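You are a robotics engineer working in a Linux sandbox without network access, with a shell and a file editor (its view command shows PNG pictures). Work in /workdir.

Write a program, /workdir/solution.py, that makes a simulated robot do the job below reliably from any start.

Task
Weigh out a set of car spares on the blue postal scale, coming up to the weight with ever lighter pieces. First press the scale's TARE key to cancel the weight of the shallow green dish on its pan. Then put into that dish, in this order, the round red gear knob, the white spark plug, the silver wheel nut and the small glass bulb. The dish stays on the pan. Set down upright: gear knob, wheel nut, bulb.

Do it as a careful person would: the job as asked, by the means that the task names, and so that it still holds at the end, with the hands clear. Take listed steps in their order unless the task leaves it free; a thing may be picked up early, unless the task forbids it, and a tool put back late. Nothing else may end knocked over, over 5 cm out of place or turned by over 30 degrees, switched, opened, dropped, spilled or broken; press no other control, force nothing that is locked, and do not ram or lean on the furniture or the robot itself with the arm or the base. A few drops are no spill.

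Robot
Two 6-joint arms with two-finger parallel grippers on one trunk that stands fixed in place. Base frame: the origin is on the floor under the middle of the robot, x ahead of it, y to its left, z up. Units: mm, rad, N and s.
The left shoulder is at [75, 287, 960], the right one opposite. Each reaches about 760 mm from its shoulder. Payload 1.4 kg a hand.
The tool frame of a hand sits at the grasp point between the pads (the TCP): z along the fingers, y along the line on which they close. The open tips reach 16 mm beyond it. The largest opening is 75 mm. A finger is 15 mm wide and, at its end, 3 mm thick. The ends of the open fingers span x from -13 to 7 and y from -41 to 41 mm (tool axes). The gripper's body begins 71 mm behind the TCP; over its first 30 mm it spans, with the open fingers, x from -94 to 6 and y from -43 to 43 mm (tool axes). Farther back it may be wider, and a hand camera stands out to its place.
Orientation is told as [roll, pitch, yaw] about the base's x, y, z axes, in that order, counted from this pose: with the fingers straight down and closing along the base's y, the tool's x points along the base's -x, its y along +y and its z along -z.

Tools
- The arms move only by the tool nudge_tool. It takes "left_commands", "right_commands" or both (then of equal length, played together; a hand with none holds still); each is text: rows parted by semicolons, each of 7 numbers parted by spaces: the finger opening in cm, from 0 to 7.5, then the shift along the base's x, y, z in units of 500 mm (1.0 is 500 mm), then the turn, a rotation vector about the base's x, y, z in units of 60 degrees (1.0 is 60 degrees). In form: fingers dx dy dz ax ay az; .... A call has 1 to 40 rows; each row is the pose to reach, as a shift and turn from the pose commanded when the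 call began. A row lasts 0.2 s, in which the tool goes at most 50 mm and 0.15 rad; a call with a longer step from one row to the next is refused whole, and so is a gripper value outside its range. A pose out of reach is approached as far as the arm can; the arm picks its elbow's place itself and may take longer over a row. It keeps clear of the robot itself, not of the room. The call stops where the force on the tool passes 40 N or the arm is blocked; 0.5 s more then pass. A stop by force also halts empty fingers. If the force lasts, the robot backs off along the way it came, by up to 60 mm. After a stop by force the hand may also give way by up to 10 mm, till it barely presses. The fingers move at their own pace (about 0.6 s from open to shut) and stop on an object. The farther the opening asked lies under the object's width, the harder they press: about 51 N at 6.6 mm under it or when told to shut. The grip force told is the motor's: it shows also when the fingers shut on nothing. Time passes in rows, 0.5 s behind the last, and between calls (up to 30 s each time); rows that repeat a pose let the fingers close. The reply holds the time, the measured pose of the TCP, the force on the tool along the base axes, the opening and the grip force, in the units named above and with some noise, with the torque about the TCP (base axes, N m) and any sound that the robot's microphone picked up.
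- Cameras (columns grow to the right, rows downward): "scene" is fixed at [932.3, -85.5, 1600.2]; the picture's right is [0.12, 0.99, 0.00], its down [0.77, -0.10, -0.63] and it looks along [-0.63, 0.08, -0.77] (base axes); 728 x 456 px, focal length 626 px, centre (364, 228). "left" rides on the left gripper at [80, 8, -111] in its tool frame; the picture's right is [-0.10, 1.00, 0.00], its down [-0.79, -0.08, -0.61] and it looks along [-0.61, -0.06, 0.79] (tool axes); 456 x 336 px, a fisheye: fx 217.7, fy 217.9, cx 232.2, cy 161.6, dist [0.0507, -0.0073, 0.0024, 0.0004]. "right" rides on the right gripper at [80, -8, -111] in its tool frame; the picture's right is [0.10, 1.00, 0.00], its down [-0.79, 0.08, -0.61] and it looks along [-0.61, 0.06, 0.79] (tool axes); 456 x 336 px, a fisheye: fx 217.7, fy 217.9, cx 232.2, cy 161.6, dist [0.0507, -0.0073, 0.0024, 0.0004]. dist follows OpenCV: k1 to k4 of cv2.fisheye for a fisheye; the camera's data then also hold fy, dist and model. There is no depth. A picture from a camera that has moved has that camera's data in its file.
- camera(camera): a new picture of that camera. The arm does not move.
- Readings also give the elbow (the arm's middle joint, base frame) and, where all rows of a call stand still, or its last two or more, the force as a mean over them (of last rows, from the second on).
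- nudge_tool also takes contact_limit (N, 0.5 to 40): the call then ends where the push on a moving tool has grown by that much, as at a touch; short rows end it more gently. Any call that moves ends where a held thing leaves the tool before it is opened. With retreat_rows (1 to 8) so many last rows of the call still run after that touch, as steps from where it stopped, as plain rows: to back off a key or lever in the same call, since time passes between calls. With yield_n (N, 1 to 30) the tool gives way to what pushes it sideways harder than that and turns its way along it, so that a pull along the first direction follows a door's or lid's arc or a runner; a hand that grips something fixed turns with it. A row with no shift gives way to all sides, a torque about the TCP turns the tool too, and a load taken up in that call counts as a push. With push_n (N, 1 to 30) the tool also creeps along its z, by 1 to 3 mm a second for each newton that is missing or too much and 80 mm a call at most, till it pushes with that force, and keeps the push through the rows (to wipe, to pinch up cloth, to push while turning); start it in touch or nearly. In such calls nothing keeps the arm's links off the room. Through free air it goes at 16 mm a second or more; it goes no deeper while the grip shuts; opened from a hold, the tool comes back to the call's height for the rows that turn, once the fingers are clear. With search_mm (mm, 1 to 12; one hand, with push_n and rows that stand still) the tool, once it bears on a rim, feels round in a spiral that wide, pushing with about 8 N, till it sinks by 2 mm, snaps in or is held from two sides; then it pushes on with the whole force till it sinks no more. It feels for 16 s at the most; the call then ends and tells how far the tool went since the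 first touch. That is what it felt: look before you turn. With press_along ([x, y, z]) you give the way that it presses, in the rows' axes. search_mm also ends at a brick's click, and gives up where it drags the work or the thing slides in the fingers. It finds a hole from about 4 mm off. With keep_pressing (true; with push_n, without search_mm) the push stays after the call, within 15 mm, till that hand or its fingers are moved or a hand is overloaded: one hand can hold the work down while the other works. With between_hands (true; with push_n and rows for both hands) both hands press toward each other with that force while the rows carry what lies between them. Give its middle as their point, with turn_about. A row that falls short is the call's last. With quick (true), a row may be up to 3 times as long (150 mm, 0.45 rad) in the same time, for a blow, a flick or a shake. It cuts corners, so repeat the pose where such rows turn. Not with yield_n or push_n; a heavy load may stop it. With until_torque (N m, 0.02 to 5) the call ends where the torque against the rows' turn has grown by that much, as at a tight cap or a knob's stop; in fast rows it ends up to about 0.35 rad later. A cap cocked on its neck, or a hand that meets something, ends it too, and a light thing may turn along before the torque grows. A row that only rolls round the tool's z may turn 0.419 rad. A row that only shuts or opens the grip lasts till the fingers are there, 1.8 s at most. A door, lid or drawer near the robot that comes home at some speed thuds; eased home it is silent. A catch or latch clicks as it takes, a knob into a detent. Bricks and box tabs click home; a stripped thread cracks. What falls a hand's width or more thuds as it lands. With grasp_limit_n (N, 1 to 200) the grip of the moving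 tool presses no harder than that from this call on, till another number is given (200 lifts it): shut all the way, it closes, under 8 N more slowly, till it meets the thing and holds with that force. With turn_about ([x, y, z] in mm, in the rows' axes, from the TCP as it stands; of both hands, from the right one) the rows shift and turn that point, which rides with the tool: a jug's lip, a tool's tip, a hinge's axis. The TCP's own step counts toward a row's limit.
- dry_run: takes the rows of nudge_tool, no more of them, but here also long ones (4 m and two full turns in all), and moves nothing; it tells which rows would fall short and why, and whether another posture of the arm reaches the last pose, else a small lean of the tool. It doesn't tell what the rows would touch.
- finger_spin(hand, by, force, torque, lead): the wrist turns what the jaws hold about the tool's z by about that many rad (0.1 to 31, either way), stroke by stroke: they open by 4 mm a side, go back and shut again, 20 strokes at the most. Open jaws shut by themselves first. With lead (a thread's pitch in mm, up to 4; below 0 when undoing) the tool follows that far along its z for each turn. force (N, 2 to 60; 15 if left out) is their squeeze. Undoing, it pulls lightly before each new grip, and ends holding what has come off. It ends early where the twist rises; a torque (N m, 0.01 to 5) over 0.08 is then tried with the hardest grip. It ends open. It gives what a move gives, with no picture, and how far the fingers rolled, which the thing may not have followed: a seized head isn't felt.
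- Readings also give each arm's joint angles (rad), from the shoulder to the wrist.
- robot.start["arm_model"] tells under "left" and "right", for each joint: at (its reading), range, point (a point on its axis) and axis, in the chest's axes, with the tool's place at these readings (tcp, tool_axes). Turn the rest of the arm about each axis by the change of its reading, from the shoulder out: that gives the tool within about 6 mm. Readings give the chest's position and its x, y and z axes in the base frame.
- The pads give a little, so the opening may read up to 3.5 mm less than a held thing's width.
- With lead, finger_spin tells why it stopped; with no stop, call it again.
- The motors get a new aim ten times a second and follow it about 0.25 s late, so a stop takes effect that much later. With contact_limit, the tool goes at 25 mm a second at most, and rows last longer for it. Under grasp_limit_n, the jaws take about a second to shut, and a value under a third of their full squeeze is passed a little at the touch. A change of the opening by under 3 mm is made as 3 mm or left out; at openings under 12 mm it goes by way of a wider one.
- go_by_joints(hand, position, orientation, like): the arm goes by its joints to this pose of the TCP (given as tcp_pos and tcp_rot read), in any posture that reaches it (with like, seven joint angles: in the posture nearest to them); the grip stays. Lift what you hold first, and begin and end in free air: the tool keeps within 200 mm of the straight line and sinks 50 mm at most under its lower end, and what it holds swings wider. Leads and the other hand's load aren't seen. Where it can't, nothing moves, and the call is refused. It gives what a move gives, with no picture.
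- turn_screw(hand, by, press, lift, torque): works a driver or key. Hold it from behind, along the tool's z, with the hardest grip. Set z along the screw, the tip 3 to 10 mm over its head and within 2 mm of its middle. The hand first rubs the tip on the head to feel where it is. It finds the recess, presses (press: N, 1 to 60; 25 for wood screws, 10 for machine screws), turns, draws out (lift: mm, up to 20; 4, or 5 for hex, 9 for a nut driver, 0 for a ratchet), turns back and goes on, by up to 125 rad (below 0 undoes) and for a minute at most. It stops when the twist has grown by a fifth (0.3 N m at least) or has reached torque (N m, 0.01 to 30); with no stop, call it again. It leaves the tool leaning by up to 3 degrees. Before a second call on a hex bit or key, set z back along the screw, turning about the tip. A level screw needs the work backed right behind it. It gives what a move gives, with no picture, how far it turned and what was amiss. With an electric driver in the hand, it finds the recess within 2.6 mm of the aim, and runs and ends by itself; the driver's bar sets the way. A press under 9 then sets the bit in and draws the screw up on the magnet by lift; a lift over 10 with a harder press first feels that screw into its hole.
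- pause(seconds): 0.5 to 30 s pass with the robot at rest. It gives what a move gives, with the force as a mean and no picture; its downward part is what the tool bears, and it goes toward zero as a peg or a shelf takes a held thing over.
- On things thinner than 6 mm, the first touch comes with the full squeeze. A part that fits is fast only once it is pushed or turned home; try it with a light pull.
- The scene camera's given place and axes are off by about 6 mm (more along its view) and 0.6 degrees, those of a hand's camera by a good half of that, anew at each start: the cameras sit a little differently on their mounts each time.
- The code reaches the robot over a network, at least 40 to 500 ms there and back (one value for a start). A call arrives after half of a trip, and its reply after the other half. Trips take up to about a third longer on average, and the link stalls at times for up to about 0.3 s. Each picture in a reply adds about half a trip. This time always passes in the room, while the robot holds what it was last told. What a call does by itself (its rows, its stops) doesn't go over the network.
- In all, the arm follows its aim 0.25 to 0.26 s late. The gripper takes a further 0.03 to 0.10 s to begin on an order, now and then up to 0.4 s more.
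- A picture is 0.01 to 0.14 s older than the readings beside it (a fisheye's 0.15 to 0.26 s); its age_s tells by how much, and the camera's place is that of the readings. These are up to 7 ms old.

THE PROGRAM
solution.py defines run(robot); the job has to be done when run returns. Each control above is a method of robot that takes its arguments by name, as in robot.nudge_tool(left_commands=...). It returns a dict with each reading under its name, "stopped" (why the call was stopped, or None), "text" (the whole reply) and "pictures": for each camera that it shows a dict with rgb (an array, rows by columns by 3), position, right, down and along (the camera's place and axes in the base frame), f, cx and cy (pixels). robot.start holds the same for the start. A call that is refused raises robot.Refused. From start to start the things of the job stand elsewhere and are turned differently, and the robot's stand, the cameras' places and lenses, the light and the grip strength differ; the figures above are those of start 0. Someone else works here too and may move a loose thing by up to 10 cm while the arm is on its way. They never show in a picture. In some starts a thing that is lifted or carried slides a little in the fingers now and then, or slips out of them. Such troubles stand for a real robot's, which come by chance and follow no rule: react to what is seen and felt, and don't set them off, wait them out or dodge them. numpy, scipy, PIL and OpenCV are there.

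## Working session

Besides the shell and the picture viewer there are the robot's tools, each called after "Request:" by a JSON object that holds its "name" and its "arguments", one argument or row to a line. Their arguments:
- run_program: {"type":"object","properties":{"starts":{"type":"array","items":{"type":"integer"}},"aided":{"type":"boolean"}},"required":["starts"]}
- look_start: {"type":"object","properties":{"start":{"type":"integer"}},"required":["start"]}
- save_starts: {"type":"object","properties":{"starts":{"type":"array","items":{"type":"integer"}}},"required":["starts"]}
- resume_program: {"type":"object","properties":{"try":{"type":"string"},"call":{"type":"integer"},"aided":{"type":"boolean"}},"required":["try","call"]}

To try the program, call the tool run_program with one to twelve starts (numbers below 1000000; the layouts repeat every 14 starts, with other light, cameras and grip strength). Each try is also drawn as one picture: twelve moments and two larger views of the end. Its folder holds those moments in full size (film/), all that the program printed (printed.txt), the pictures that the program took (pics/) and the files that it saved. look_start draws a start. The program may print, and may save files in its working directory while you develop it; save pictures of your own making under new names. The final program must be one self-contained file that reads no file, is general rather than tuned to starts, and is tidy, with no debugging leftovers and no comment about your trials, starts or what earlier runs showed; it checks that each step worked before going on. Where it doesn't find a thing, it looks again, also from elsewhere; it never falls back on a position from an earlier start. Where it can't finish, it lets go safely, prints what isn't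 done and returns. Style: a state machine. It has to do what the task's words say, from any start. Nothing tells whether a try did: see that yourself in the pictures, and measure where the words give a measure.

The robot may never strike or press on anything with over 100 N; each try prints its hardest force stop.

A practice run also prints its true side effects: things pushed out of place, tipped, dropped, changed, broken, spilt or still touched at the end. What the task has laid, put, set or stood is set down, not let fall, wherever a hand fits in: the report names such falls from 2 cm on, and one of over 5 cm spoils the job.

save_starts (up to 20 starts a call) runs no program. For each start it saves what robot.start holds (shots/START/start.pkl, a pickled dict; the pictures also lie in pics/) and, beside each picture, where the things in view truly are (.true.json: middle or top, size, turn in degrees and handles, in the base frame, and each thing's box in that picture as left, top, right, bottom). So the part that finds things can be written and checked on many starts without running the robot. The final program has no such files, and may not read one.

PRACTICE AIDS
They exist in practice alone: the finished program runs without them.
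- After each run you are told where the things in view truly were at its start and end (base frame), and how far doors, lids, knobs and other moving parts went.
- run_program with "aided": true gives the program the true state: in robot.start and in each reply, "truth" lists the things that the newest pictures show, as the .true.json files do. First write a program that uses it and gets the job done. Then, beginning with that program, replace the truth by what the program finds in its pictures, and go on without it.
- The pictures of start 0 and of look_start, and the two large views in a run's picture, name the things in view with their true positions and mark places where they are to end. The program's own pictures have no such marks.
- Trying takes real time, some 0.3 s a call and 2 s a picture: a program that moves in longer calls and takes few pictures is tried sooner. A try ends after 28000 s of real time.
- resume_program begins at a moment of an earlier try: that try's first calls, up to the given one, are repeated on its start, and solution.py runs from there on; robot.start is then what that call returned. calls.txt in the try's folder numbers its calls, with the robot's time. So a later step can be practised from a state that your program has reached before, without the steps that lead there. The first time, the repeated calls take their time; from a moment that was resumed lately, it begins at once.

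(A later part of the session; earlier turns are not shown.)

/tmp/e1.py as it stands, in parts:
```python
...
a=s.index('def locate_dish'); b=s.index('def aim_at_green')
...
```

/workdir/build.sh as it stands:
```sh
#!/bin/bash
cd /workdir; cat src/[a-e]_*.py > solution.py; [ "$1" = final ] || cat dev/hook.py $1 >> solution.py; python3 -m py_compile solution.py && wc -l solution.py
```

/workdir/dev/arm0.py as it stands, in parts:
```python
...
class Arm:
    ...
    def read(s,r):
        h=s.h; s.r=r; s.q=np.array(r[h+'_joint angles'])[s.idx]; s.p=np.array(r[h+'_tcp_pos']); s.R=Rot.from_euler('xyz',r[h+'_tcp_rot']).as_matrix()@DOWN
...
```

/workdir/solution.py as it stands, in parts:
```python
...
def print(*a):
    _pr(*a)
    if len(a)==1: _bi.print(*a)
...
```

```bash
cd /workdir && cat src/d_plan.py; cat dev/drop.py
```

```text
# ---------------------------------------------------------------- keeping clear

UNFIT = 100.0       # a plan that costs this much is not to be carried out


def box_gap(spheres, boxes):
    """The least gap between each set of spheres and boxes given as (pose, half sizes, margin)."""
    gap = np.full(spheres.shape[:-2], 99.0)
    for pose, half, margin in boxes:
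        x, y, z = np.moveaxis(np.abs(pose.local(spheres[..., :3])) - half, -1, 0)
        distance = (np.sqrt(sum(np.maximum(beyond, 0) ** 2 for beyond in (x, y, z)))
                    + np.minimum(np.maximum(np.maximum(x, y), z), 0))
        gap = np.minimum(gap, (distance - spheres[..., 3]).min(-1) - margin)
    return gap


def bottom(spheres):
    return (spheres[..., 2] - spheres[..., 3]).min(-1)


def carried(spheres, p, R):
    """Spheres that are given in the tool's frame, for each of many poses of the tool."""
    centres = spheres[:, :3] @ R.transpose(0, 2, 1) + p[:, None]
    return np.concatenate([centres, np.broadcast_to(spheres[:, 3:], (*centres.shape[:2], 1))], -1)


def swept(spheres, arm, q):
    """Likewise, all along the swing down to each of these joint vectors."""
    return np.concatenate([carried(spheres, *arm.forward(arm.swung(q, height))[:2])
                           for height in (54, 36, 18, 0)], 1)


def crowding(gap):
    return (np.maximum(15 - gap, 0) / 4.2) ** 3 + UNFIT * (gap < 1)


def strain(room):
    return (np.maximum(0.5 - room, 0) / 0.16) ** 3 + UNFIT * (room < 0.09)


class Surroundings:
    """What a hand has to keep clear of."""

    def __init__(self, desk, without=None):
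        def box(centre, half):
            return Pose(desk.dish.place(centre), desk.dish.R), half, 0

        # For a spare that lies beside the dish, a finger may come down on the rim.
        rim = 6 * (without in desk.things and desk.level_at(desk.things[without].p) == PAN)
        self.bodies = [kind.box(pose) for kind, pose in desk.things.items() if kind is not without]
        self.scale = ([box((-28, 0, -31), (113, 86, 18)), box((0, 0, -31), (86, 101, 27))]
                      + [box((x, 0, -1), (3, 60 - rim, 9)) for x in (rim - 82, 82 - rim)]
                      + [box((0, y, -1), (85 - rim, 3, 9)) for y in (rim - 57, 57 - rim)])
        self.back_of_desk = [box((430, 0, -1), (300, 900, 45))]
        self.trunk = [(Pose(desk.base + [78, 0, 855], np.eye(3)), (135, 443, 52), 0)]

    def gap(self, spheres, level):
        """The gaps to what stands higher than a level."""
        return box_gap(spheres, self.bodies + [(pose, half, 0) for pose, half, _ in self.scale
                                               if pose.p[2] + half[2] > level + 4])

    def room(self, spheres, margin):
        """The room that a hand on its way has, beyond this margin."""
        return np.min([self.gap(spheres, TABLE) - margin, bottom(spheres) - TABLE - margin,
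                       box_gap(spheres, self.trunk) - 4, box_gap(spheres, self.back_of_desk)], 0)

    def hand_cost(self, spheres, level):
        """What speaks against working here, with the fingertips near this level."""
        body = spheres[:, -len(HAND_BODY):]
        gap = np.min([self.gap(spheres, level), box_gap(body, self.trunk), bottom(body) - level], 0)
        return crowding(gap) + 6 * ramp(box_gap(spheres, self.back_of_desk), 10, -40)

    def hidden(self, place, width, eyes, level):
        """About how much of a thing of this width is hidden from each of these eyes (0 to 1)."""
        shares = np.linspace(0.08, 0.5, 8)[:, None]
        line = np.pad(place + shares * (eyes[:, None] - place), [(0, 0), (0, 0), (0, 1)])
        return ramp(self.gap(line, level), width / 2, 0)


def hover(arm, pose, shift, spheres, surroundings):
    """A pose that is in reach and in the clear, shifted from another as nearly as wanted."""
    out, up = grid(np.arange(-60, 46, 15), np.arange(-30, 61, 15))
    changes = np.c_[out, 0 * out, up] @ attitude(arm.outward(pose.p)).T
    p, R = pose.p + shift + changes, np.tile(pose.R, (len(changes), 1, 1))
    lack = np.maximum(-surroundings.room(carried(spheres, p, R), 22), 0)
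    costs = norm(changes) + 5 * lack + 1000 * (arm.inverse(p, R)[1] < 0.07)
    return Pose(p[costs.argmin()], pose.R)


def swing_start(arm, pose, spheres, surroundings):
    """The lowest pose, on the swing down to this one, that is well in the clear."""
    p, R, _ = arm.forward(arm.swung(arm.joints_for(pose), np.arange(42, 103, 5.0)[:, None]))
    lowest = np.minimum(surroundings.room(carried(spheres, p, R), 20), 0).argmax()
    return Pose(p[lowest], R[lowest])


def route(arm, goal, spheres, surroundings, margin):
    """Joint waypoints to the goal, raised at the shoulder wherever something is in the way."""
    line = np.linspace(arm.q, arm.joints_for(goal), 15)
    rise = np.array([0, 1, 0, -1, 0, 0]) / arm.forward(line)[2][:, 2, 1:2]
    lifts, steps = np.arange(0, 200, 8.0), np.arange(len(line))
    q = np.clip(line[:, None] + lifts[:, None] * rise[:, None], arm.low + 0.02, arm.high - 0.02)
    room = surroundings.room(carried(spheres, *arm.forward(q.reshape(-1, 6))[:2]), margin)
    room = np.minimum.accumulate(room.reshape(len(line), -1)[:, ::-1], 1)[:, ::-1]
    wanted = np.minimum(0, np.minimum(room[0, 0] + 7 * steps, room[-1, 0] + 7 * steps[::-1]))
    needed = np.minimum((room < wanted[:, None]).sum(1), len(lifts) - 1)
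    needed = np.max(needed - 2 * np.maximum(np.abs(steps - steps[:, None]) - 1, 0), 1)
    return [*q[steps, needed][0 if needed[0] else 1:], *[line[-1]] * int(needed[-1] > 0)]


# ---------------------------------------------------------------- planning

@dataclass(eq=False)
class Grip:
    """A way of holding a thing."""
    arm: Arm
    opening: float
    held: Pose        # the thing's pose in the hand
    cost: float

    def hand(self, thing):
        return thing.times(self.held.inverse())


@dataclass(eq=False)
class Setting:
    """A way of setting a gripped thing down."""
    grip: Grip
    hand: Pose
    level: float
    opening: float
    cost: float = 0.0
    spot: int = 0
    body: tuple = None            # the thing's box, once it rests
    spheres: np.ndarray = None    # round thing and hand, all the way down
    last_resort: bool = False     # whether it only puts the thing back where it came from

    def outcome(self):
        """The spot at which this leaves the thing and, if that lies, the way it points."""
        axis = self.hand.R @ self.grip.held.R[:, 2]
        return self.spot, None if axis[2] > 0.8 else round(bearing(axis) / (15 * DEG)) % 24


def tip_depth(R, opening):
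    """How far the fingertips reach below the TCP."""
    tips = np.vstack([finger_points(0, side) for side in (-1, 1)])
    return np.max(-R[..., 2, :] @ tips.T, -1) + np.abs(R[..., 2, 1]) * opening / 2


def all_grips(arm, kind, thing, plays, twists, rolls):
    """Grips on a thing, with so much play (mm) between the open fingers, and turned so (degrees).

    The thing lies as deep between the pads as the level under it allows, and off their middle
    by as much as lets both fingers pass it on their slanting way down.
    """
    tilt, height = kind.rest(thing)
    play, twist, lean, roll = grid(plays, twists, np.arange(-5, 7) * 7.5, rolls if tilt else [0])
    opening = kind.width + play + 2 * (kind is KNOB)
    R = tool_axes(kind.yaw(thing) + twist * DEG, lean * DEG, roll * DEG)
    x = -2.3 + 3.2 * lean * DEG
    z = (tip_depth(R, opening) + 3 * (kind is KNOB) + x * R[:, 2, 0] - height) / -R[:, 2, 2]
    slant = arm.swing_direction(thing.p) @ R
    y = (kind is not KNOB) * (25 - z) / 2 * slant[:, 1] / np.maximum(-slant[:, 2], 0.2)
    places = np.where(z[:, None] > 1, np.c_[x, y, z], [-4, 0, 1])
    axes = R.transpose(0, 2, 1) @ thing.R
    on_corners = (kind is NUT and not tilt) * (1 + np.cos(6 * twist * DEG))
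    costs = (((15 - play / 2 + np.abs(y)) / 4.5) ** 3 + np.abs((lean - 8) / 17) ** 3
             + (roll / 7) ** 2 + 3 * on_corners + np.maximum(z - 9, 0) ** 2)
    square = np.abs(axes[:, 1, 2]) < (0.5 if kind is KNOB else 0.01)
    return [Grip(arm, opening[k], Pose(places[k], axes[k]), costs[k])
            for k in np.flatnonzero(square & (z < 14))]


def attitudes_for(kind, held, tilt):
    """Axes of a hand with no heading that give the held thing about this tilt, and their costs."""
    lean, roll = grid(np.arange(-38, 49), np.arange(-30, 31, 2))
    R = tool_axes(0.0, lean * DEG, roll * DEG)
    errors = np.abs(tilt_of(R @ held.R[:, 2]) - tilt) / ((20 if kind is NUT else 11) * DEG)
    costs = 13 * errors ** 2 + (roll / 15) ** 2
    best = costs.argmin()
    fit = (roll == roll[best]) & ((lean - lean[best]) % 8 == 0) & (errors < 1)
    return R[fit], costs[fit]


def find_settings(kind, grip, tilt, spots, surroundings):
    """Ways of setting the gripped thing down, with this tilt, at these spots."""
    arm, held, opening = grip.arm, grip.held, kind.width + 14
    attitudes, costs = attitudes_for(kind, held, tilt)
    spot, pick, twist = grid(np.arange(len(spots)), np.arange(len(costs)), np.arange(-7, 8))
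    if not len(spot):
        return []
    level = round(spots[0, 2])
    heading = (np.round(arm.outward(spots[spot]) / (15 * DEG)) + twist) * 15 * DEG
    R = attitude(heading) @ attitudes[pick]
    p = spots[spot] - R @ held.p
    depth = np.max(-R[:, 2] @ held.place(kind.points).T, 1)
    p[:, 2] = level + np.maximum(tip_depth(R, opening), depth)
    body = carried(kind.spheres(held), p, R)
    costs = (grip.cost + costs[pick] + (twist / 4) ** 2
             + crowding(surroundings.gap(body, level) + (3 if level > TABLE else -20)))
    q, room = arm.inverse(p, R, costs < UNFIT)
    costs += strain(room)
    kept = np.argsort(costs)[:min(500, np.sum(costs < UNFIT))]
    if not len(kept):
        return []
    spheres = swept(np.vstack([kind.spheres(held), hand_spheres(opening)]), arm, q[kept])
    costs[kept] += surroundings.hand_cost(spheres, level)
    return [Setting(grip, Pose(p[k], R[k]), level, opening, costs[k], spot[k],
                    kind.box(Pose(p[k], R[k]).times(held)), sweep)
            for k, sweep in zip(kept, spheres) if costs[k] < UNFIT]


def cheapest(options, group_of, each=1):
    """The cheapest few options of each group, in the order of their costs."""
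    kept, sizes = [], Counter()
    for option in sorted(options, key=lambda option: option.cost):
        sizes[group := group_of(option)] += 1
        kept += [option] * (sizes[group] <= each)
    return kept


def arrange(choices):
    """The setting for the first thing that also leaves the best room for those that follow.

    For each thing, in order, choices holds its settings.
    """
    plans, costs = np.zeros((1, 0), int), np.zeros(1, np.float32)
    for settings in choices:
        spheres = np.array([setting.spheres for setting in settings])
        spheres = spheres[:, bottom(spheres.transpose(1, 0, 2)) < DISH_FLOOR + 65]
        costs = costs[:, None] + np.float32([setting.cost for setting in settings])
        for earlier, picks in zip(choices, plans.T):
            costs += np.float32([crowding(box_gap(spheres, [one.body])) for one in earlier])[picks]
        best = np.argpartition(costs, min(costs.size - 1, 10 ** 5), None)[:10 ** 5]
        plans, costs = np.c_[plans[best // len(settings)], best % len(settings)], costs.flat[best]
    return choices[0][plans[costs.argmin(), 0]]


class Planner:
    """Chooses arms, grips and places."""

    def __init__(self, desk, arms):
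        self.desk, self.arms = desk, arms
        self.failed = []        # (arm, pose of its hand) for each grip that went wrong
        self.blocked = []       # the places at which the held spare could not be set down

    def key_press(self):
        """The arm and the axes of its hand for pressing the TARE key, or None."""
        key, options = self.desk.dish.place(TARE_KEY), []
        twist, lean = grid(np.arange(-45, 46, 15) * DEG, np.arange(10, 41, 5) * DEG)
        for arm in self.arms:
            R = tool_axes(arm.outward(key) + twist, lean)
            p = key - R @ FINGERTIP
            costs = (Surroundings(self.desk).hand_cost(carried(hand_spheres(0), p, R), PAN)
                     + strain(arm.inverse(p + 30 * UP, R)[1]) + twist ** 2 + (lean / 0.35) ** 2)
            options += zip(costs, [arm] * len(R), R)
        cost, arm, R = min(options, key=lambda option: option[0])
        return (arm, R) if cost < UNFIT else None

    def grips(self, kind):
        """The grips that can be had on a spare: the best for each way it may lie in each hand."""
        thing, surroundings = self.desk.things[kind], Surroundings(self.desk, kind)
        level, found = self.desk.level_at(thing.p), []
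        for arm in self.arms:
            grips = all_grips(arm, kind, thing, plays=(30, 21, 13, 7), twists=range(0, 360, 15),
                              rolls=range(-21, 22, 7))
            hands = [grip.hand(thing) for grip in grips]
            p, R = np.array([hand.p for hand in hands]), np.array([hand.R for hand in hands])
            q, room = arm.inverse(p, R)
            costs = (strain(room) + 0.4 * q[:, 5] ** 2 + [grip.cost for grip in grips]
                     + 20 * surroundings.hidden(thing.p, kind.width, p + R @ arm.mount.p, level))
            for tried, pose in self.failed:
                alike = norm(turn_vector(R @ pose.R.T)) < 0.3
                costs += (tried is arm) * (norm(p - pose.p) < 30) * (2 + 4 * alike)
            for opening in {grip.opening for grip in grips}:
                alike = np.array([grip.opening == opening for grip in grips]) & (costs < UNFIT)
                if alike.any():
                    spheres = swept(hand_spheres(opening), arm, q[alike])
                    costs[alike] += surroundings.hand_cost(spheres, level)
            found += [replace(grip, cost=cost) for grip, cost in zip(grips, costs) if cost < UNFIT]
        return cheapest(found, lambda grip: (grip.arm, *np.round(10 * grip.held.R[:, 2])))

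    def unblocked(self, spots):
        return np.array([spot for spot in spots
                         if all(norm((spot - place)[:2]) > 13 for place in self.blocked)])

    def into_dish(self, kind, grips):
        """The best few settings with these grips for each spot of the dish, cheapest first."""
        x, y = grid(np.arange(-55, 56, 10), np.arange(-30, 31, 6))
        spots = self.unblocked(self.desk.dish.place(np.c_[x, y, 0 * x]))
        surroundings = Surroundings(self.desk, kind)
        found = [setting for grip in grips
                 for setting in find_settings(kind, grip, kind.rests[0][0], spots, surroundings)]
        unlike = cheapest(found, lambda one: (one.spot, round(bearing(one.hand.R[:, 1]) / 0.26)))
        return cheapest([one for one in unlike if one.cost < unlike[0].cost + 18],
                        lambda one: one.spot, 1 if kind is KNOB else 4)

    def by_way_of_table(self, kind, grips):
        """Settings on the table from which new grips lead into the dish, with their whole costs."""
        settings = partial(find_settings, kind, spots=self.unblocked(self.desk.bare),
                           surroundings=Surroundings(self.desk, kind))
        for tilt, _ in kind.rests:
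            firsts = [setting for grip in grips[:40] for setting in settings(grip, tilt)]
            onward = {}
            for arm in self.arms if firsts else ():
                ahead = Pose(arm.pivots[0] + [450, 0, 0], attitude(0.0, tilt))
                for grip in all_grips(arm, kind, ahead, [30], (0, 180) if tilt else [30], [0]):
                    last = self.into_dish(kind, [replace(grip, cost=0.0)])
                    # What has tipped beyond the level takes more than one grip to right.
                    rest = last[0].cost if last else 25 * tilt if tilt > 95 * DEG else UNFIT
                    for second in settings(grip, tilt) if rest < UNFIT else ():
                        onward[second.outcome()] = min(onward.get(second.outcome(), UNFIT),
                                                       second.cost + rest)
            yield from (replace(first, cost=first.cost + onward[first.outcome()] + 10)
                        for first in firsts if first.outcome() in onward)

    def choose(self, kind, grips, later):
        """The best setting with one of these grips, mindful of the spares to follow, or None."""
        direct = self.into_dish(kind, grips)
        if not direct or direct[0].cost > grips[0].cost + 20:
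            detour = min(self.by_way_of_table(kind, grips) if grips else (),
                         key=lambda setting: setting.cost, default=None)
            if not direct or detour and detour.cost < direct[0].cost:
                return detour
        others = [self.into_dish(other, self.grips(other)[:8])
                  for other in later if other in self.desk.things]
        return arrange([direct, *filter(None, others)])
# ---- emulated slips, to exercise the recovery
_get=_Spy.__getattr__
def _get2(s,n):
    f=_get(s,n)
    if n!='nudge_tool': return f
    def g(**kw):
        d=s.__dict__
        if 'rng' not in d:
            d['rng']=np.random.default_rng(int(s.start['pictures']['scene']['rgb'].sum())); d['left']={k.name:int(d['rng'].integers(3,12 if k is KNOB else 17)) for k in SPARES}
        st=[l[1] for l in s.log if l[0]=='state'][-1]
        if st['name']!='carry' or st['kind'] not in d['left']: return f(**kw)
        key=next(k for k in kw if 'commands' in k); rows=[r.split() for r in kw[key].split(';')]; k=d['left'][st['kind']]
        if k>len(rows): d['left'][st['kind']]-=len(rows); return f(**kw)
        del d['left'][st['kind']]; rows=rows[:k]+[list(rows[min(k,len(rows)-1)])]
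        for r in rows[-2:]: r[0]='%.2f'%((s.job.arm.width+9)/10)
        f(**{key:';'.join(' '.join(r) for r in rows)})
        r=dict(f(**{key:'0 0 0 0 0 0 0;0 0 0 0 0 0 0'})); r['stopped']='test drop at z %.0f'%r[key[:-9]+'_tcp_pos'][2]; return r
    return g
_Spy.__getattr__=_get2
```

```bash
cd /workdir && ./build.sh final && python3 - <<'E'
import ast,re,collections
src=open('solution.py').read(); t=ast.parse(src)
names=collections.Counter(re.findall(r'[A-Za-z_][A-Za-z_0-9]*',src))
defs=[n.name for n in ast.walk(t) if isinstance(n,(ast.FunctionDef,ast.ClassDef))]
defs+=[x.id for n in t.body if isinstance(n,ast.Assign) for tg in n.targets for x in ast.walk(tg) if isinstance(x,ast.Name)]
defs+=[a.asname or a.name for n in t.body if isinstance(n,(ast.Import,ast.ImportFrom)) for a in n.names]
print('unused:',[d for d in defs if names[d]<2])
for f in ast.walk(t):
    if isinstance(f,ast.FunctionDef):
        st={x.id for x in ast.walk(f) if isinstance(x,ast.Name) and isinstance(x.ctx,ast.Store)}|{a.arg for a in f.args.args}
        ld={x.id for x in ast.walk(f) if isinstance(x,ast.Name) and isinstance(x.ctx,ast.Load)}
        u=st-ld-{'_','self'}
        if u: print(f.name,u)
attrs=collections.Counter((x.attr,type(x.ctx).__name__) for x in ast.walk(t) if isinstance(x,ast.Attribute))
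print('write-only attrs:',[a for (a,c) in attrs if c=='Store' and (a,'Load') not in attrs])
E
grep -n -i -E "open\(|pickle|truth|debug|trial|earlier run|start [0-9]|sleep|import " solution.py; grep -n "print(" solution.py; md5sum solution.py
```

```text
1913 solution.py
unused: []
write-only attrs: []
5:from collections import Counter
6:from copy import copy
7:from dataclasses import dataclass, replace
8:from functools import partial
9:from itertools import product
11:import cv2
12:import numpy as np
13:from scipy.spatial.transform import Rotation
1552:                print(f"{state.__name__}: {trouble}")
1555:                print(f"Giving up: {reason}")
1755:            print(f"The {kind.name} fell into the dish, and no hand fits in to set it down anew.")
1907:                print(f"finish: {trouble}")
1909:        print("Not done: " + ", ".join(undone) if undone else "Done.")
15b2ceee92f936f7045a65c40c493c84  solution.py
```

Request:
{"name": "run_program", "arguments": {
  "starts": [200,201,202,203,204,205,206,207,208,209,210,211]
}}

```text
start 200: the program ran to its end; ended at 310 s after 139 calls; force stops 0; side effects: none; picture: runs/036_start200/film.png
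truly, at the start (base frame, mm): postal scale tare key middle [464.0, -158.0, 809.0], slid to -0.0 (shut 0.0, open 3.0); gear knob middle [522.0, -289.0, 804.0], turned -90.0 degrees; coin dish top [583.0, -114.0, 819.0], turned -5.0 degrees; spark plug middle [619.0, -379.0, 789.0], turned -1.0 degrees; wheel nut middle [514.0, 46.0, 793.0], turned 121.0 degrees; tail lamp bulb middle [553.0, 217.0, 790.0], turned -152.0 degrees; postal scale middle [555.0, -112.0, 798.0], turned -95.0 degrees; coin dish middle [583.0, -114.0, 822.0], turned -5.0 degrees
truly, at the end (base frame, mm): postal scale tare key middle [464.0, -158.0, 809.0], slid to -0.0 (shut 0.0, open 3.0); gear knob middle [639.0, -133.0, 844.0], turned -74.0 degrees; coin dish top [583.0, -114.0, 819.0], turned -5.0 degrees; spark plug middle [536.0, -106.0, 829.0], turned 1.0 degrees; wheel nut middle [577.0, -137.0, 833.0], turned 45.0 degrees; tail lamp bulb middle [587.0, -95.0, 830.0], turned -134.0 degrees; postal scale middle [555.0, -112.0, 798.0], turned -95.0 degrees; coin dish middle [583.0, -114.0, 822.0], turned -5.0 degrees
truly, parts that move: postal scale tare key slides from 0 (shut) to 3 (open) mm: -0 at the start, -0 to 3 on the way, -0 at the end; postage meter print key slides from 0 (shut) to 3 (open) mm: -0 at the start, -0 to -0 on the way, -0 at the end; postage meter rate key slides from 0 (shut) to 3 (open) mm: -0 at the start, -0 to -0 on the way, -0 at the end
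Done.

start 201: the program ran to its end; ended at 324 s after 130 calls; force stops 0; side effects: none; picture: runs/036_start201/film.png
truly, at the start (base frame, mm): postal scale tare key middle [492.0, -54.0, 809.0], slid to -0.0 (shut 0.0, open 3.0); gear knob middle [640.0, -182.0, 804.0], turned -45.0 degrees; coin dish top [601.0, 11.0, 819.0], turned 5.0 degrees; spark plug middle [534.0, -292.0, 789.0], turned -154.0 degrees; wheel nut middle [521.0, 242.0, 793.0], turned -18.0 degrees; tail lamp bulb middle [548.0, 168.0, 790.0], turned -127.0 degrees; postal scale middle [573.0, 9.0, 798.0], turned -85.0 degrees; coin dish middle [601.0, 11.0, 822.0], turned 5.0 degrees
truly, at the end (base frame, mm): postal scale tare key middle [492.0, -54.0, 809.0], slid to -0.0 (shut 0.0, open 3.0); gear knob middle [645.0, 1.0, 844.0], turned -33.0 degrees; coin dish top [601.0, 11.0, 819.0], turned 5.0 degrees; spark plug middle [576.0, 34.0, 829.0], turned -75.0 degrees; wheel nut middle [601.0, -14.0, 833.0], turned -4.0 degrees; tail lamp bulb middle [560.0, -16.0, 830.0], turned -135.0 degrees
truly, parts that move: postal scale tare key slides from 0 (shut) to 3 (open) mm: -0 at the start, -0 to 3 on the way, -0 at the end; postage meter print key slides from 0 (shut) to 3 (open) mm: -0 at the start, -0 to -0 on the way, -0 at the end
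Done.

start 202: the program ran to its end; ended at 389 s after 136 calls; force stops 0; side effects: none; picture: runs/036_start202/film.png
truly, at the start (base frame, mm): postal scale tare key middle [402.0, -47.0, 809.0], slid to -0.0 (shut 0.0, open 3.0); gear knob middle [453.0, -233.0, 804.0], turned -2.0 degrees; coin dish top [511.0, 18.0, 819.0], turned 5.0 degrees; spark plug middle [555.0, -200.0, 789.0], turned 170.0 degrees; wheel nut middle [430.0, 162.0, 793.0], turned 72.0 degrees; tail lamp bulb middle [394.0, 325.0, 790.0], turned -15.0 degrees; postal scale middle [484.0, 15.0, 798.0], turned -85.0 degrees; coin dish middle [511.0, 18.0, 822.0], turned 5.0 degrees; rubber stamp middle [665.0, -80.0, 819.0], turned -85.0 degrees; envelope middle [674.0, 111.0, 782.0], turned -83.0 degrees
truly, at the end (base frame, mm): postal scale tare key middle [402.0, -47.0, 809.0], slid to -0.0 (shut 0.0, open 3.0); gear knob middle [460.0, 0.0, 844.0], turned 11.0 degrees; coin dish top [511.0, 18.0, 819.0], turned 5.0 degrees; spark plug middle [533.0, -7.0, 829.0], turned 105.0 degrees; wheel nut middle [565.0, 46.0, 833.0], turned 121.0 degrees; tail lamp bulb middle [521.0, 36.0, 830.0], turned -119.0 degrees; postal scale middle [484.0, 15.0, 798.0], turned -85.0 degrees; coin dish middle [511.0, 18.0, 822.0], turned 5.0 degrees
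truly, parts that move: postal scale tare key slides from 0 (shut) to 3 (open) mm: -0 at the start, -0 to 3 on the way, -0 at the end; postage meter print key slides from 0 (shut) to 3 (open) mm: -0 at the start, -0 to -0 on the way, -0 at the end; postage meter rate key slides from 0 (shut) to 3 (open) mm: -0 at the start, -0 to -0 on the way, -0 at the end
Done.

start 203: the program ran to its end; ended at 339 s after 143 calls; force stops 0; side effects: none; picture: runs/036_start203/film.png
truly, at the start (base frame, mm): postal scale tare key middle [441.0, -77.0, 809.0], slid to -0.0 (shut 0.0, open 3.0); gear knob middle [412.0, -175.0, 804.0], turned -161.0 degrees; coin dish top [560.0, -33.0, 819.0], turned -6.0 degrees; spark plug middle [474.0, -318.0, 789.0], turned 101.0 degrees; wheel nut middle [540.0, 139.0, 793.0], turned -98.0 degrees; tail lamp bulb middle [511.0, 195.0, 790.0], turned 174.0 degrees; postal scale middle [533.0, -31.0, 798.0], turned -96.0 degrees; coin dish middle [560.0, -33.0, 822.0], turned -6.0 degrees; rubber stamp middle [693.0, -157.0, 819.0], turned -96.0 degrees
truly, at the end (base frame, mm): postal scale tare key middle [441.0, -77.0, 809.0], slid to -0.0 (shut 0.0, open 3.0); gear knob middle [618.0, -35.0, 844.0], turned -162.0 degrees; coin dish top [561.0, -33.0, 819.0], turned -6.0 degrees; spark plug middle [533.0, -55.0, 829.0], turned 89.0 degrees; wheel nut middle [562.0, -14.0, 833.0], turned -106.0 degrees; tail lamp bulb middle [527.0, -10.0, 830.0], turned 30.0 degrees
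truly, parts that move: postal scale tare key slides from 0 (shut) to 3 (open) mm: -0 at the start, -0 to 3 on the way, -0 at the end; postage meter print key slides from 0 (shut) to 3 (open) mm: -0 at the start, -0 to -0 on the way, -0 at the end
Done.

start 204: the program ran to its end; ended at 422 s after 147 calls; force stops 0; side effects: none; picture: runs/036_start204/film.png
truly, at the start (base frame, mm): postal scale tare key middle [436.0, -41.0, 809.0], slid to -0.0 (shut 0.0, open 3.0); gear knob middle [444.0, -183.0, 804.0], turned -167.0 degrees; coin dish top [546.0, 23.0, 819.0], turned 4.0 degrees; spark plug middle [560.0, -107.0, 789.0], turned -87.0 degrees; wheel nut middle [385.0, 236.0, 793.0], turned -11.0 degrees; tail lamp bulb middle [606.0, 176.0, 790.0], turned -129.0 degrees; postal scale middle [518.0, 21.0, 798.0], turned -86.0 degrees; coin dish middle [546.0, 23.0, 822.0], turned 4.0 degrees
truly, at the end (base frame, mm): postal scale tare key middle [436.0, -41.0, 809.0], slid to -0.0 (shut 0.0, open 3.0); gear knob middle [602.0, 28.0, 844.0], turned -122.0 degrees; coin dish top [546.0, 23.0, 819.0], turned 4.0 degrees; spark plug middle [524.0, 46.0, 829.0], turned -76.0 degrees; wheel nut middle [496.0, -5.0, 833.0], turned -1.0 degrees; tail lamp bulb middle [542.0, -1.0, 830.0], turned -121.0 degrees; postal scale middle [518.0, 21.0, 798.0], turned -86.0 degrees
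truly, parts that move: postal scale tare key slides from 0 (shut) to 3 (open) mm: -0 at the start, -0 to 3 on the way, -0 at the end; postage meter print key slides from 0 (shut) to 3 (open) mm: -0 at the start, -0 to -0 on the way, -0 at the end; postage meter rate key slides from 0 (shut) to 3 (open) mm: -0 at the start, -0 to -0 on the way, -0 at the end
Done.

start 205: the program ran to its end; ended at 418 s after 153 calls; force stops 0; side effects: none; picture: runs/036_start205/film.png
truly, at the start (base frame, mm): postal scale tare key middle [410.0, -53.0, 809.0], slid to -0.0 (shut 0.0, open 3.0); gear knob middle [382.0, -218.0, 804.0], turned 89.0 degrees; coin dish top [521.0, 8.0, 819.0], turned 3.0 degrees; spark plug middle [536.0, -325.0, 789.0], turned -80.0 degrees; wheel nut middle [407.0, 171.0, 793.0], turned -90.0 degrees; tail lamp bulb middle [419.0, 302.0, 790.0], turned 169.0 degrees; postal scale middle [493.0, 6.0, 798.0], turned -87.0 degrees; coin dish middle [521.0, 8.0, 822.0], turned 3.0 degrees; rubber stamp middle [672.0, -94.0, 819.0], turned -87.0 degrees; envelope middle [686.0, 97.0, 782.0], turned -85.0 degrees
truly, at the end (base frame, mm): postal scale tare key middle [410.0, -53.0, 809.0], slid to -0.0 (shut 0.0, open 3.0); gear knob middle [576.0, -3.0, 844.0], turned 116.0 degrees; coin dish top [521.0, 9.0, 819.0], turned 3.0 degrees; spark plug middle [538.0, 39.0, 829.0], turned -76.0 degrees; wheel nut middle [469.0, 23.0, 833.0], turned -61.0 degrees; tail lamp bulb middle [505.0, -10.0, 830.0], turned 74.0 degrees; postal scale middle [493.0, 6.0, 798.0], turned -87.0 degrees; coin dish middle [521.0, 9.0, 822.0], turned 3.0 degrees
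truly, parts that move: postal scale tare key slides from 0 (shut) to 3 (open) mm: -0 at the start, -0 to 3 on the way, -0 at the end; postage meter print key slides from 0 (shut) to 3 (open) mm: -0 at the start, -0 to -0 on the way, -0 at the end
Done.

start 206: the program ran to its end; ended at 532 s after 174 calls; force stops 0; side effects: none; picture: runs/036_start206/film.png
truly, at the start (base frame, mm): postal scale tare key middle [420.0, -87.0, 809.0], slid to -0.0 (shut 0.0, open 3.0); gear knob middle [530.0, -215.0, 804.0], turned -160.0 degrees; coin dish top [537.0, -40.0, 819.0], turned -4.0 degrees; spark plug middle [437.0, -321.0, 789.0], turned 50.0 degrees; wheel nut middle [408.0, 201.0, 793.0], turned -65.0 degrees; tail lamp bulb middle [532.0, 122.0, 790.0], turned 120.0 degrees; postal scale middle [510.0, -38.0, 798.0], turned -94.0 degrees; coin dish middle [537.0, -40.0, 822.0], turned -4.0 degrees; rubber stamp middle [674.0, -160.0, 819.0], turned -94.0 degrees
truly, at the end (base frame, mm): postal scale tare key middle [420.0, -87.0, 809.0], slid to -0.0 (shut 0.0, open 3.0); gear knob middle [593.0, -34.0, 844.0], turned -160.0 degrees; coin dish top [537.0, -40.0, 819.0], turned -4.0 degrees; spark plug middle [513.0, -9.0, 829.0], turned 76.0 degrees; wheel nut middle [483.0, -47.0, 833.0], turned -75.0 degrees; tail lamp bulb middle [539.0, -62.0, 830.0], turned 60.0 degrees; postal scale middle [510.0, -38.0, 798.0], turned -94.0 degrees; coin dish middle [537.0, -40.0, 822.0], turned -4.0 degrees
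truly, parts that move: postal scale tare key slides from 0 (shut) to 3 (open) mm: -0 at the start, -0 to 3 on the way, -0 at the end; postage meter print key slides from 0 (shut) to 3 (open) mm: -0 at the start, -0 to -0 on the way, -0 at the end
carry: stopped in row 4 (right hand): the held thing left the tool; the commanded pose is now the measured one
carry: stopped in row 4 (right hand): the held thing left the tool; the commanded pose is now the measured one
Done.

start 207: the program ran to its end; ended at 447 s after 171 calls; force stops 0; side effects: none; picture: runs/036_start207/film.png
truly, at the start (base frame, mm): postal scale tare key middle [438.0, -24.0, 809.0], slid to -0.0 (shut 0.0, open 3.0); gear knob middle [412.0, -253.0, 804.0], turned 70.0 degrees; coin dish top [549.0, 36.0, 819.0], turned 3.0 degrees; spark plug middle [607.0, -190.0, 789.0], turned 49.0 degrees; wheel nut middle [428.0, 322.0, 793.0], turned 92.0 degrees; tail lamp bulb middle [592.0, 274.0, 790.0], turned -103.0 degrees; postal scale middle [522.0, 35.0, 798.0], turned -87.0 degrees; coin dish middle [549.0, 36.0, 822.0], turned 3.0 degrees; rubber stamp middle [699.0, -67.0, 819.0], turned -87.0 degrees
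truly, at the end (base frame, mm): postal scale tare key middle [438.0, -24.0, 809.0], slid to -0.0 (shut 0.0, open 3.0); gear knob middle [498.0, 21.0, 844.0], turned 83.0 degrees; coin dish top [549.0, 36.0, 819.0], turned 3.0 degrees; spark plug middle [576.0, 13.0, 827.0], turned -135.0 degrees; wheel nut middle [532.0, 62.0, 833.0], turned -31.0 degrees; tail lamp bulb middle [583.0, 57.0, 830.0], turned -135.0 degrees; postal scale middle [522.0, 35.0, 798.0], turned -87.0 degrees
truly, parts that move: postal scale tare key slides from 0 (shut) to 3 (open) mm: -0 at the start, -0 to 3 on the way, -0 at the end; postage meter print key slides from 0 (shut) to 3 (open) mm: -0 at the start, -0 to -0 on the way, -0 at the end; postage meter rate key slides from 0 (shut) to 3 (open) mm: -0 at the start, -0 to -0 on the way, -0 at the end
carry: stopped in row 9 (right hand): the held thing left the tool; the commanded pose is now the measured one
Done.

start 208: the program ran to its end; ended at 378 s after 147 calls; force stops 0; side effects: none; picture: runs/036_start208/film.png
truly, at the start (base frame, mm): postal scale tare key middle [389.0, 158.0, 809.0], slid to -0.0 (shut 0.0, open 3.0); gear knob middle [461.0, 51.0, 804.0], turned 43.0 degrees; coin dish top [443.0, 273.0, 819.0], turned 39.0 degrees; spark plug middle [612.0, 126.0, 789.0], turned -27.0 degrees; wheel nut middle [217.0, 409.0, 793.0], turned 40.0 degrees; tail lamp bulb middle [233.0, 468.0, 790.0], turned -117.0 degrees; coin dish middle [443.0, 273.0, 822.0], turned 39.0 degrees; postal scale middle [421.0, 255.0, 798.0], turned -51.0 degrees; envelope middle [524.0, 442.0, 782.0], turned -49.0 degrees; rubber stamp middle [624.0, 279.0, 819.0], turned -51.0 degrees;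 envelope middle [359.0, 644.0, 782.0], turned -55.0 degrees
truly, at the end (base frame, mm): postal scale tare key middle [389.0, 158.0, 809.0], slid to -0.0 (shut 0.0, open 3.0); gear knob middle [402.0, 240.0, 844.0], turned 14.0 degrees; coin dish top [443.0, 273.0, 819.0], turned 39.0 degrees; spark plug middle [475.0, 267.0, 829.0], turned 135.0 degrees; wheel nut middle [429.0, 285.0, 833.0], turned 45.0 degrees; tail lamp bulb middle [465.0, 313.0, 830.0], turned 0.0 degrees; coin dish middle [443.0, 273.0, 822.0], turned 39.0 degrees; postal scale middle [421.0, 255.0, 798.0], turned -51.0 degrees; envelope middle [524.0, 442.0, 782.0], turned -49.0 degrees; envelope middle [359.0, 644.0, 782.0], turned -55.0 degrees; rubber stamp middle [624.0, 279.0, 819.0], turned -51.0 degrees
truly, parts that move: postal scale tare key slides from 0 (shut) to 3 (open) mm: -0 at the start, -0 to 3 on the way, -0 at the end; postage meter print key slides from 0 (shut) to 3 (open) mm: -0 at the start, -0 to -0 on the way, -0 at the end; postage meter rate key slides from 0 (shut) to 3 (open) mm: -0 at the start, -0 to -0 on the way, -0 at the end
approach: the wheel nut is not where it was
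Done.

start 209: the program ran to its end; ended at 427 s after 158 calls; force stops 0; side effects: none; picture: runs/036_start209/film.png
truly, at the start (base frame, mm): postal scale tare key middle [437.0, -99.0, 809.0], slid to -0.0 (shut 0.0, open 3.0); gear knob middle [396.0, -328.0, 804.0], turned 21.0 degrees; coin dish top [554.0, -49.0, 819.0], turned -2.0 degrees; spark plug middle [613.0, -364.0, 789.0], turned 17.0 degrees; wheel nut middle [548.0, 99.0, 793.0], turned -42.0 degrees; tail lamp bulb middle [625.0, 228.0, 790.0], turned -42.0 degrees; postal scale middle [526.0, -47.0, 798.0], turned -92.0 degrees; coin dish middle [554.0, -49.0, 822.0], turned -2.0 degrees; rubber stamp middle [694.0, -165.0, 819.0], turned -92.0 degrees
truly, at the end (base frame, mm): postal scale tare key middle [437.0, -99.0, 809.0], slid to -0.0 (shut 0.0, open 3.0); gear knob middle [609.0, -70.0, 844.0], turned 36.0 degrees; coin dish top [554.0, -49.0, 819.0], turned -2.0 degrees; spark plug middle [530.0, -67.0, 829.0], turned 90.0 degrees; wheel nut middle [568.0, -29.0, 833.0], turned -61.0 degrees; tail lamp bulb middle [522.0, -26.0, 830.0], turned -91.0 degrees; postal scale middle [526.0, -47.0, 798.0], turned -92.0 degrees; coin dish middle [554.0, -49.0, 822.0], turned -2.0 degrees
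truly, parts that move: postal scale tare key slides from 0 (shut) to 3 (open) mm: -0 at the start, -0 to 3 on the way, -0 at the end; postage meter print key slides from 0 (shut) to 3 (open) mm: -0 at the start, -0 to -0 on the way, -0 at the end; postage meter rate key slides from 0 (shut) to 3 (open) mm: -0 at the start, -0 to -0 on the way, -0 at the end
Done.

start 210: the program ran to its end; ended at 420 s after 161 calls; force stops 0; side effects: none; picture: runs/036_start210/film.png
truly, at the start (base frame, mm): postal scale tare key middle [410.0, -78.0, 809.0], slid to -0.0 (shut 0.0, open 3.0); gear knob middle [457.0, -282.0, 804.0], turned -74.0 degrees; coin dish top [523.0, -21.0, 819.0], turned 1.0 degrees; spark plug middle [524.0, -333.0, 789.0], turned -171.0 degrees; wheel nut middle [382.0, 277.0, 793.0], turned -122.0 degrees; tail lamp bulb middle [504.0, 308.0, 790.0], turned 75.0 degrees; postal scale middle [495.0, -22.0, 798.0], turned -89.0 degrees; coin dish middle [523.0, -21.0, 822.0], turned 1.0 degrees
truly, at the end (base frame, mm): postal scale tare key middle [410.0, -78.0, 809.0], slid to -0.0 (shut 0.0, open 3.0); gear knob middle [582.0, -23.0, 844.0], turned -60.0 degrees; coin dish top [523.0, -21.0, 819.0], turned 1.0 degrees; spark plug middle [502.0, -43.0, 829.0], turned -90.0 degrees; wheel nut middle [528.0, -4.0, 833.0], turned -120.0 degrees; tail lamp bulb middle [483.0, -6.0, 830.0], turned 45.0 degrees; postal scale middle [495.0, -22.0, 798.0], turned -89.0 degrees; coin dish middle [523.0, -21.0, 822.0], turned 1.0 degrees
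truly, parts that move: postal scale tare key slides from 0 (shut) to 3 (open) mm: -0 at the start, -0 to 3 on the way, -0 at the end; postage meter print key slides from 0 (shut) to 3 (open) mm: -0 at the start, -0 to -0 on the way, -0 at the end; postage meter rate key slides from 0 (shut) to 3 (open) mm: -0 at the start, -0 to -0 on the way, -0 at the end
descend: the wheel nut is not where it was
descend: a finger came down on something
Done.

start 211: the program ran to its end; ended at 352 s after 147 calls; force stops 0; side effects: none; picture: runs/036_start211/film.png
truly, at the start (base frame, mm): postal scale tare key middle [428.0, -89.0, 809.0], slid to -0.0 (shut 0.0, open 3.0); gear knob middle [514.0, -207.0, 804.0], turned -4.0 degrees; coin dish top [539.0, -27.0, 819.0], turned 3.0 degrees; spark plug middle [435.0, -241.0, 789.0], turned 22.0 degrees; wheel nut middle [410.0, 206.0, 793.0], turned 153.0 degrees; tail lamp bulb middle [489.0, 155.0, 790.0], turned 111.0 degrees; postal scale middle [511.0, -29.0, 798.0], turned -87.0 degrees; coin dish middle [539.0, -27.0, 822.0], turned 3.0 degrees; rubber stamp middle [690.0, -128.0, 819.0], turned -87.0 degrees
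truly, at the end (base frame, mm): postal scale tare key middle [428.0, -89.0, 809.0], slid to -0.0 (shut 0.0, open 3.0); gear knob middle [596.0, -25.0, 844.0], turned -5.0 degrees; coin dish top [539.0, -27.0, 819.0], turned 3.0 degrees; spark plug middle [518.0, -54.0, 829.0], turned 105.0 degrees; wheel nut middle [543.0, -8.0, 833.0], turned 135.0 degrees; tail lamp bulb middle [499.0, -13.0, 830.0], turned 45.0 degrees; postal scale middle [511.0, -29.0, 798.0], turned -87.0 degrees; coin dish middle [539.0, -27.0, 822.0], turned 3.0 degrees
truly, parts that move: postal scale tare key slides from 0 (shut) to 3 (open) mm: -0 at the start, -0 to 3 on the way, -0 at the end; postage meter print key slides from 0 (shut) to 3 (open) mm: -0 at the start, -0 to -0 on the way, -0 at the end; postage meter rate key slides from 0 (shut) to 3 (open) mm: -0 at the start, -0 to -0 on the way, -0 at the end
Done.
```

View /workdir/runs/036_start206/film.png

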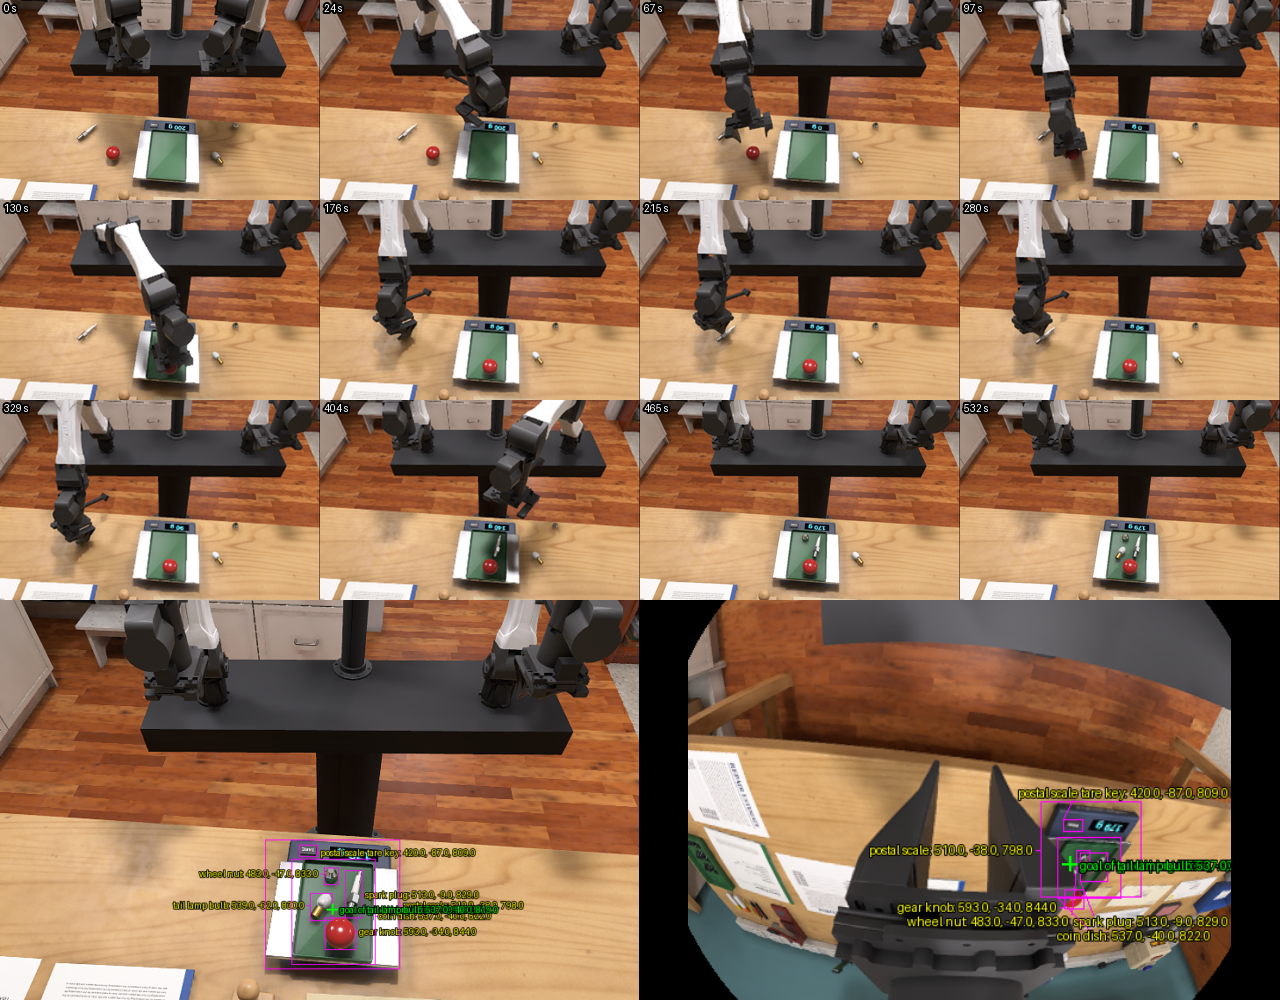

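```bash
cd /workdir && ls runs/036_start210 && ls runs/036_start210/pics | wc -l && head -c 1500 runs/036_start210/calls.txt; grep -n -i "stop\|left the" runs/036_start20[67]/calls.txt | cut -c1-300
```

```text
calls.txt
film
film.png
pics
printed.txt
solution.py
98
1 0.1 s camera
2 9.5 s nudge_tool
3 13.1 s nudge_tool
4 13.2 s camera
5 14.9 s nudge_tool
6 18.5 s nudge_tool
7 18.6 s camera
8 22.3 s nudge_tool
9 22.4 s camera
10 24.1 s nudge_tool
11 25.5 s nudge_tool
12 25.6 s camera
13 27.1 s nudge_tool
14 29.0 s nudge_tool
15 30.0 s nudge_tool
16 31.0 s nudge_tool
17 33.6 s pause
18 33.7 s camera
19 60.2 s nudge_tool
20 60.3 s camera
21 64.6 s nudge_tool
22 67.0 s nudge_tool
23 67.0 s camera
24 72.2 s nudge_tool
25 73.6 s nudge_tool
26 73.7 s camera
27 79.8 s nudge_tool
28 99.5 s nudge_tool
29 103.3 s nudge_tool
30 103.4 s camera
31 105.6 s nudge_tool
32 105.6 s camera
33 106.8 s nudge_tool
34 107.8 s nudge_tool
35 109.5 s nudge_tool
36 110.9 s nudge_tool
37 112.3 s nudge_tool
38 113.5 s nudge_tool
39 114.9 s nudge_tool
40 116.9 s nudge_tool
41 116.9 s camera
42 125.5 s nudge_tool
43 125.5 s camera
44 152.6 s nudge_tool
45 152.7 s camera
46 156.2 s nudge_tool
47 158.6 s nudge_tool
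48 158.7 s camera
49 160.9 s nudge_tool
50 162.7 s nudge_tool
51 164.1 s nudge_tool
52 165.3 s nudge_tool
53 165.3 s camera
54 167.4 s nudge_tool
55 169.2 s nudge_tool
56 170.6 s nudge_tool
57 171.8 s nudge_tool
58 171.8 s camera
59 175.4 s nudge_tool
60 185.5 s nudge_tool
61 189.1 s nudge_tool
62 189.2 s camera
63 191.5 s nudge_tool
64 191.6 s camera
65 192.7 s nudge_tool
66 194.5 s nudge_tool
67 195.9 s nudge_tool
68 197.1 s nudge_tool
69 198.4 s nudge_tool
70 200.4 s nudge_tool
71 200.5 s camera
72 204.9 s nudge_tool
73 205.0 s camera
74 224.0 s nudge_tool
```

```bash
cd /workdir && ls runs/036_start210/pics | grep png | tr '\n' ' '; python3 - <<'E'
from PIL import Image, ImageDraw
import glob
fs=sorted(glob.glob('/workdir/runs/036_start210/pics/*.png'))
fs=[f for f in fs if 'left' in f or 'scene' in f]
sel=[f for f in fs if int(f.split('/')[-1][:3])>=20][:16]
W,H=380,280
im=Image.new('RGB',(W*4,H*4))
for i,f in enumerate(sel):
    p=Image.open(f).convert('RGB').resize((W,H)); ImageDraw.Draw(p).text((4,4),f.split('/')[-1],fill=(255,255,0)); im.paste(p,(i%4*W,i//4*H))
im.save('/workdir/pics/m210.png')
E
```

```text
000_left.png 000_right.png 000_scene.png 001_scene.png 005_right.png 009_right.png 012_right.png 015_right.png 022_right.png 025_right.png 029_right.png 033_right.png 039_right.png 042_right.png 052_right.png 055_scene.png 058_right.png 061_right.png 067_right.png 073_right.png 078_right.png 080_right.png 088_right.png 090_scene.png 093_left.png 096_left.png 099_left.png 102_left.png 105_scene.png 108_left.png 111_left.png 119_scene.png 122_left.png 124_left.png 128_left.png 135_left.png 140_left.png 142_left.png 149_left.png 151_scene.png 153_left.png 156_left.png 159_left.png 164_left.png 169_left.png 174_left.png 176_left.png 185_left.png 188_scene.png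 
```

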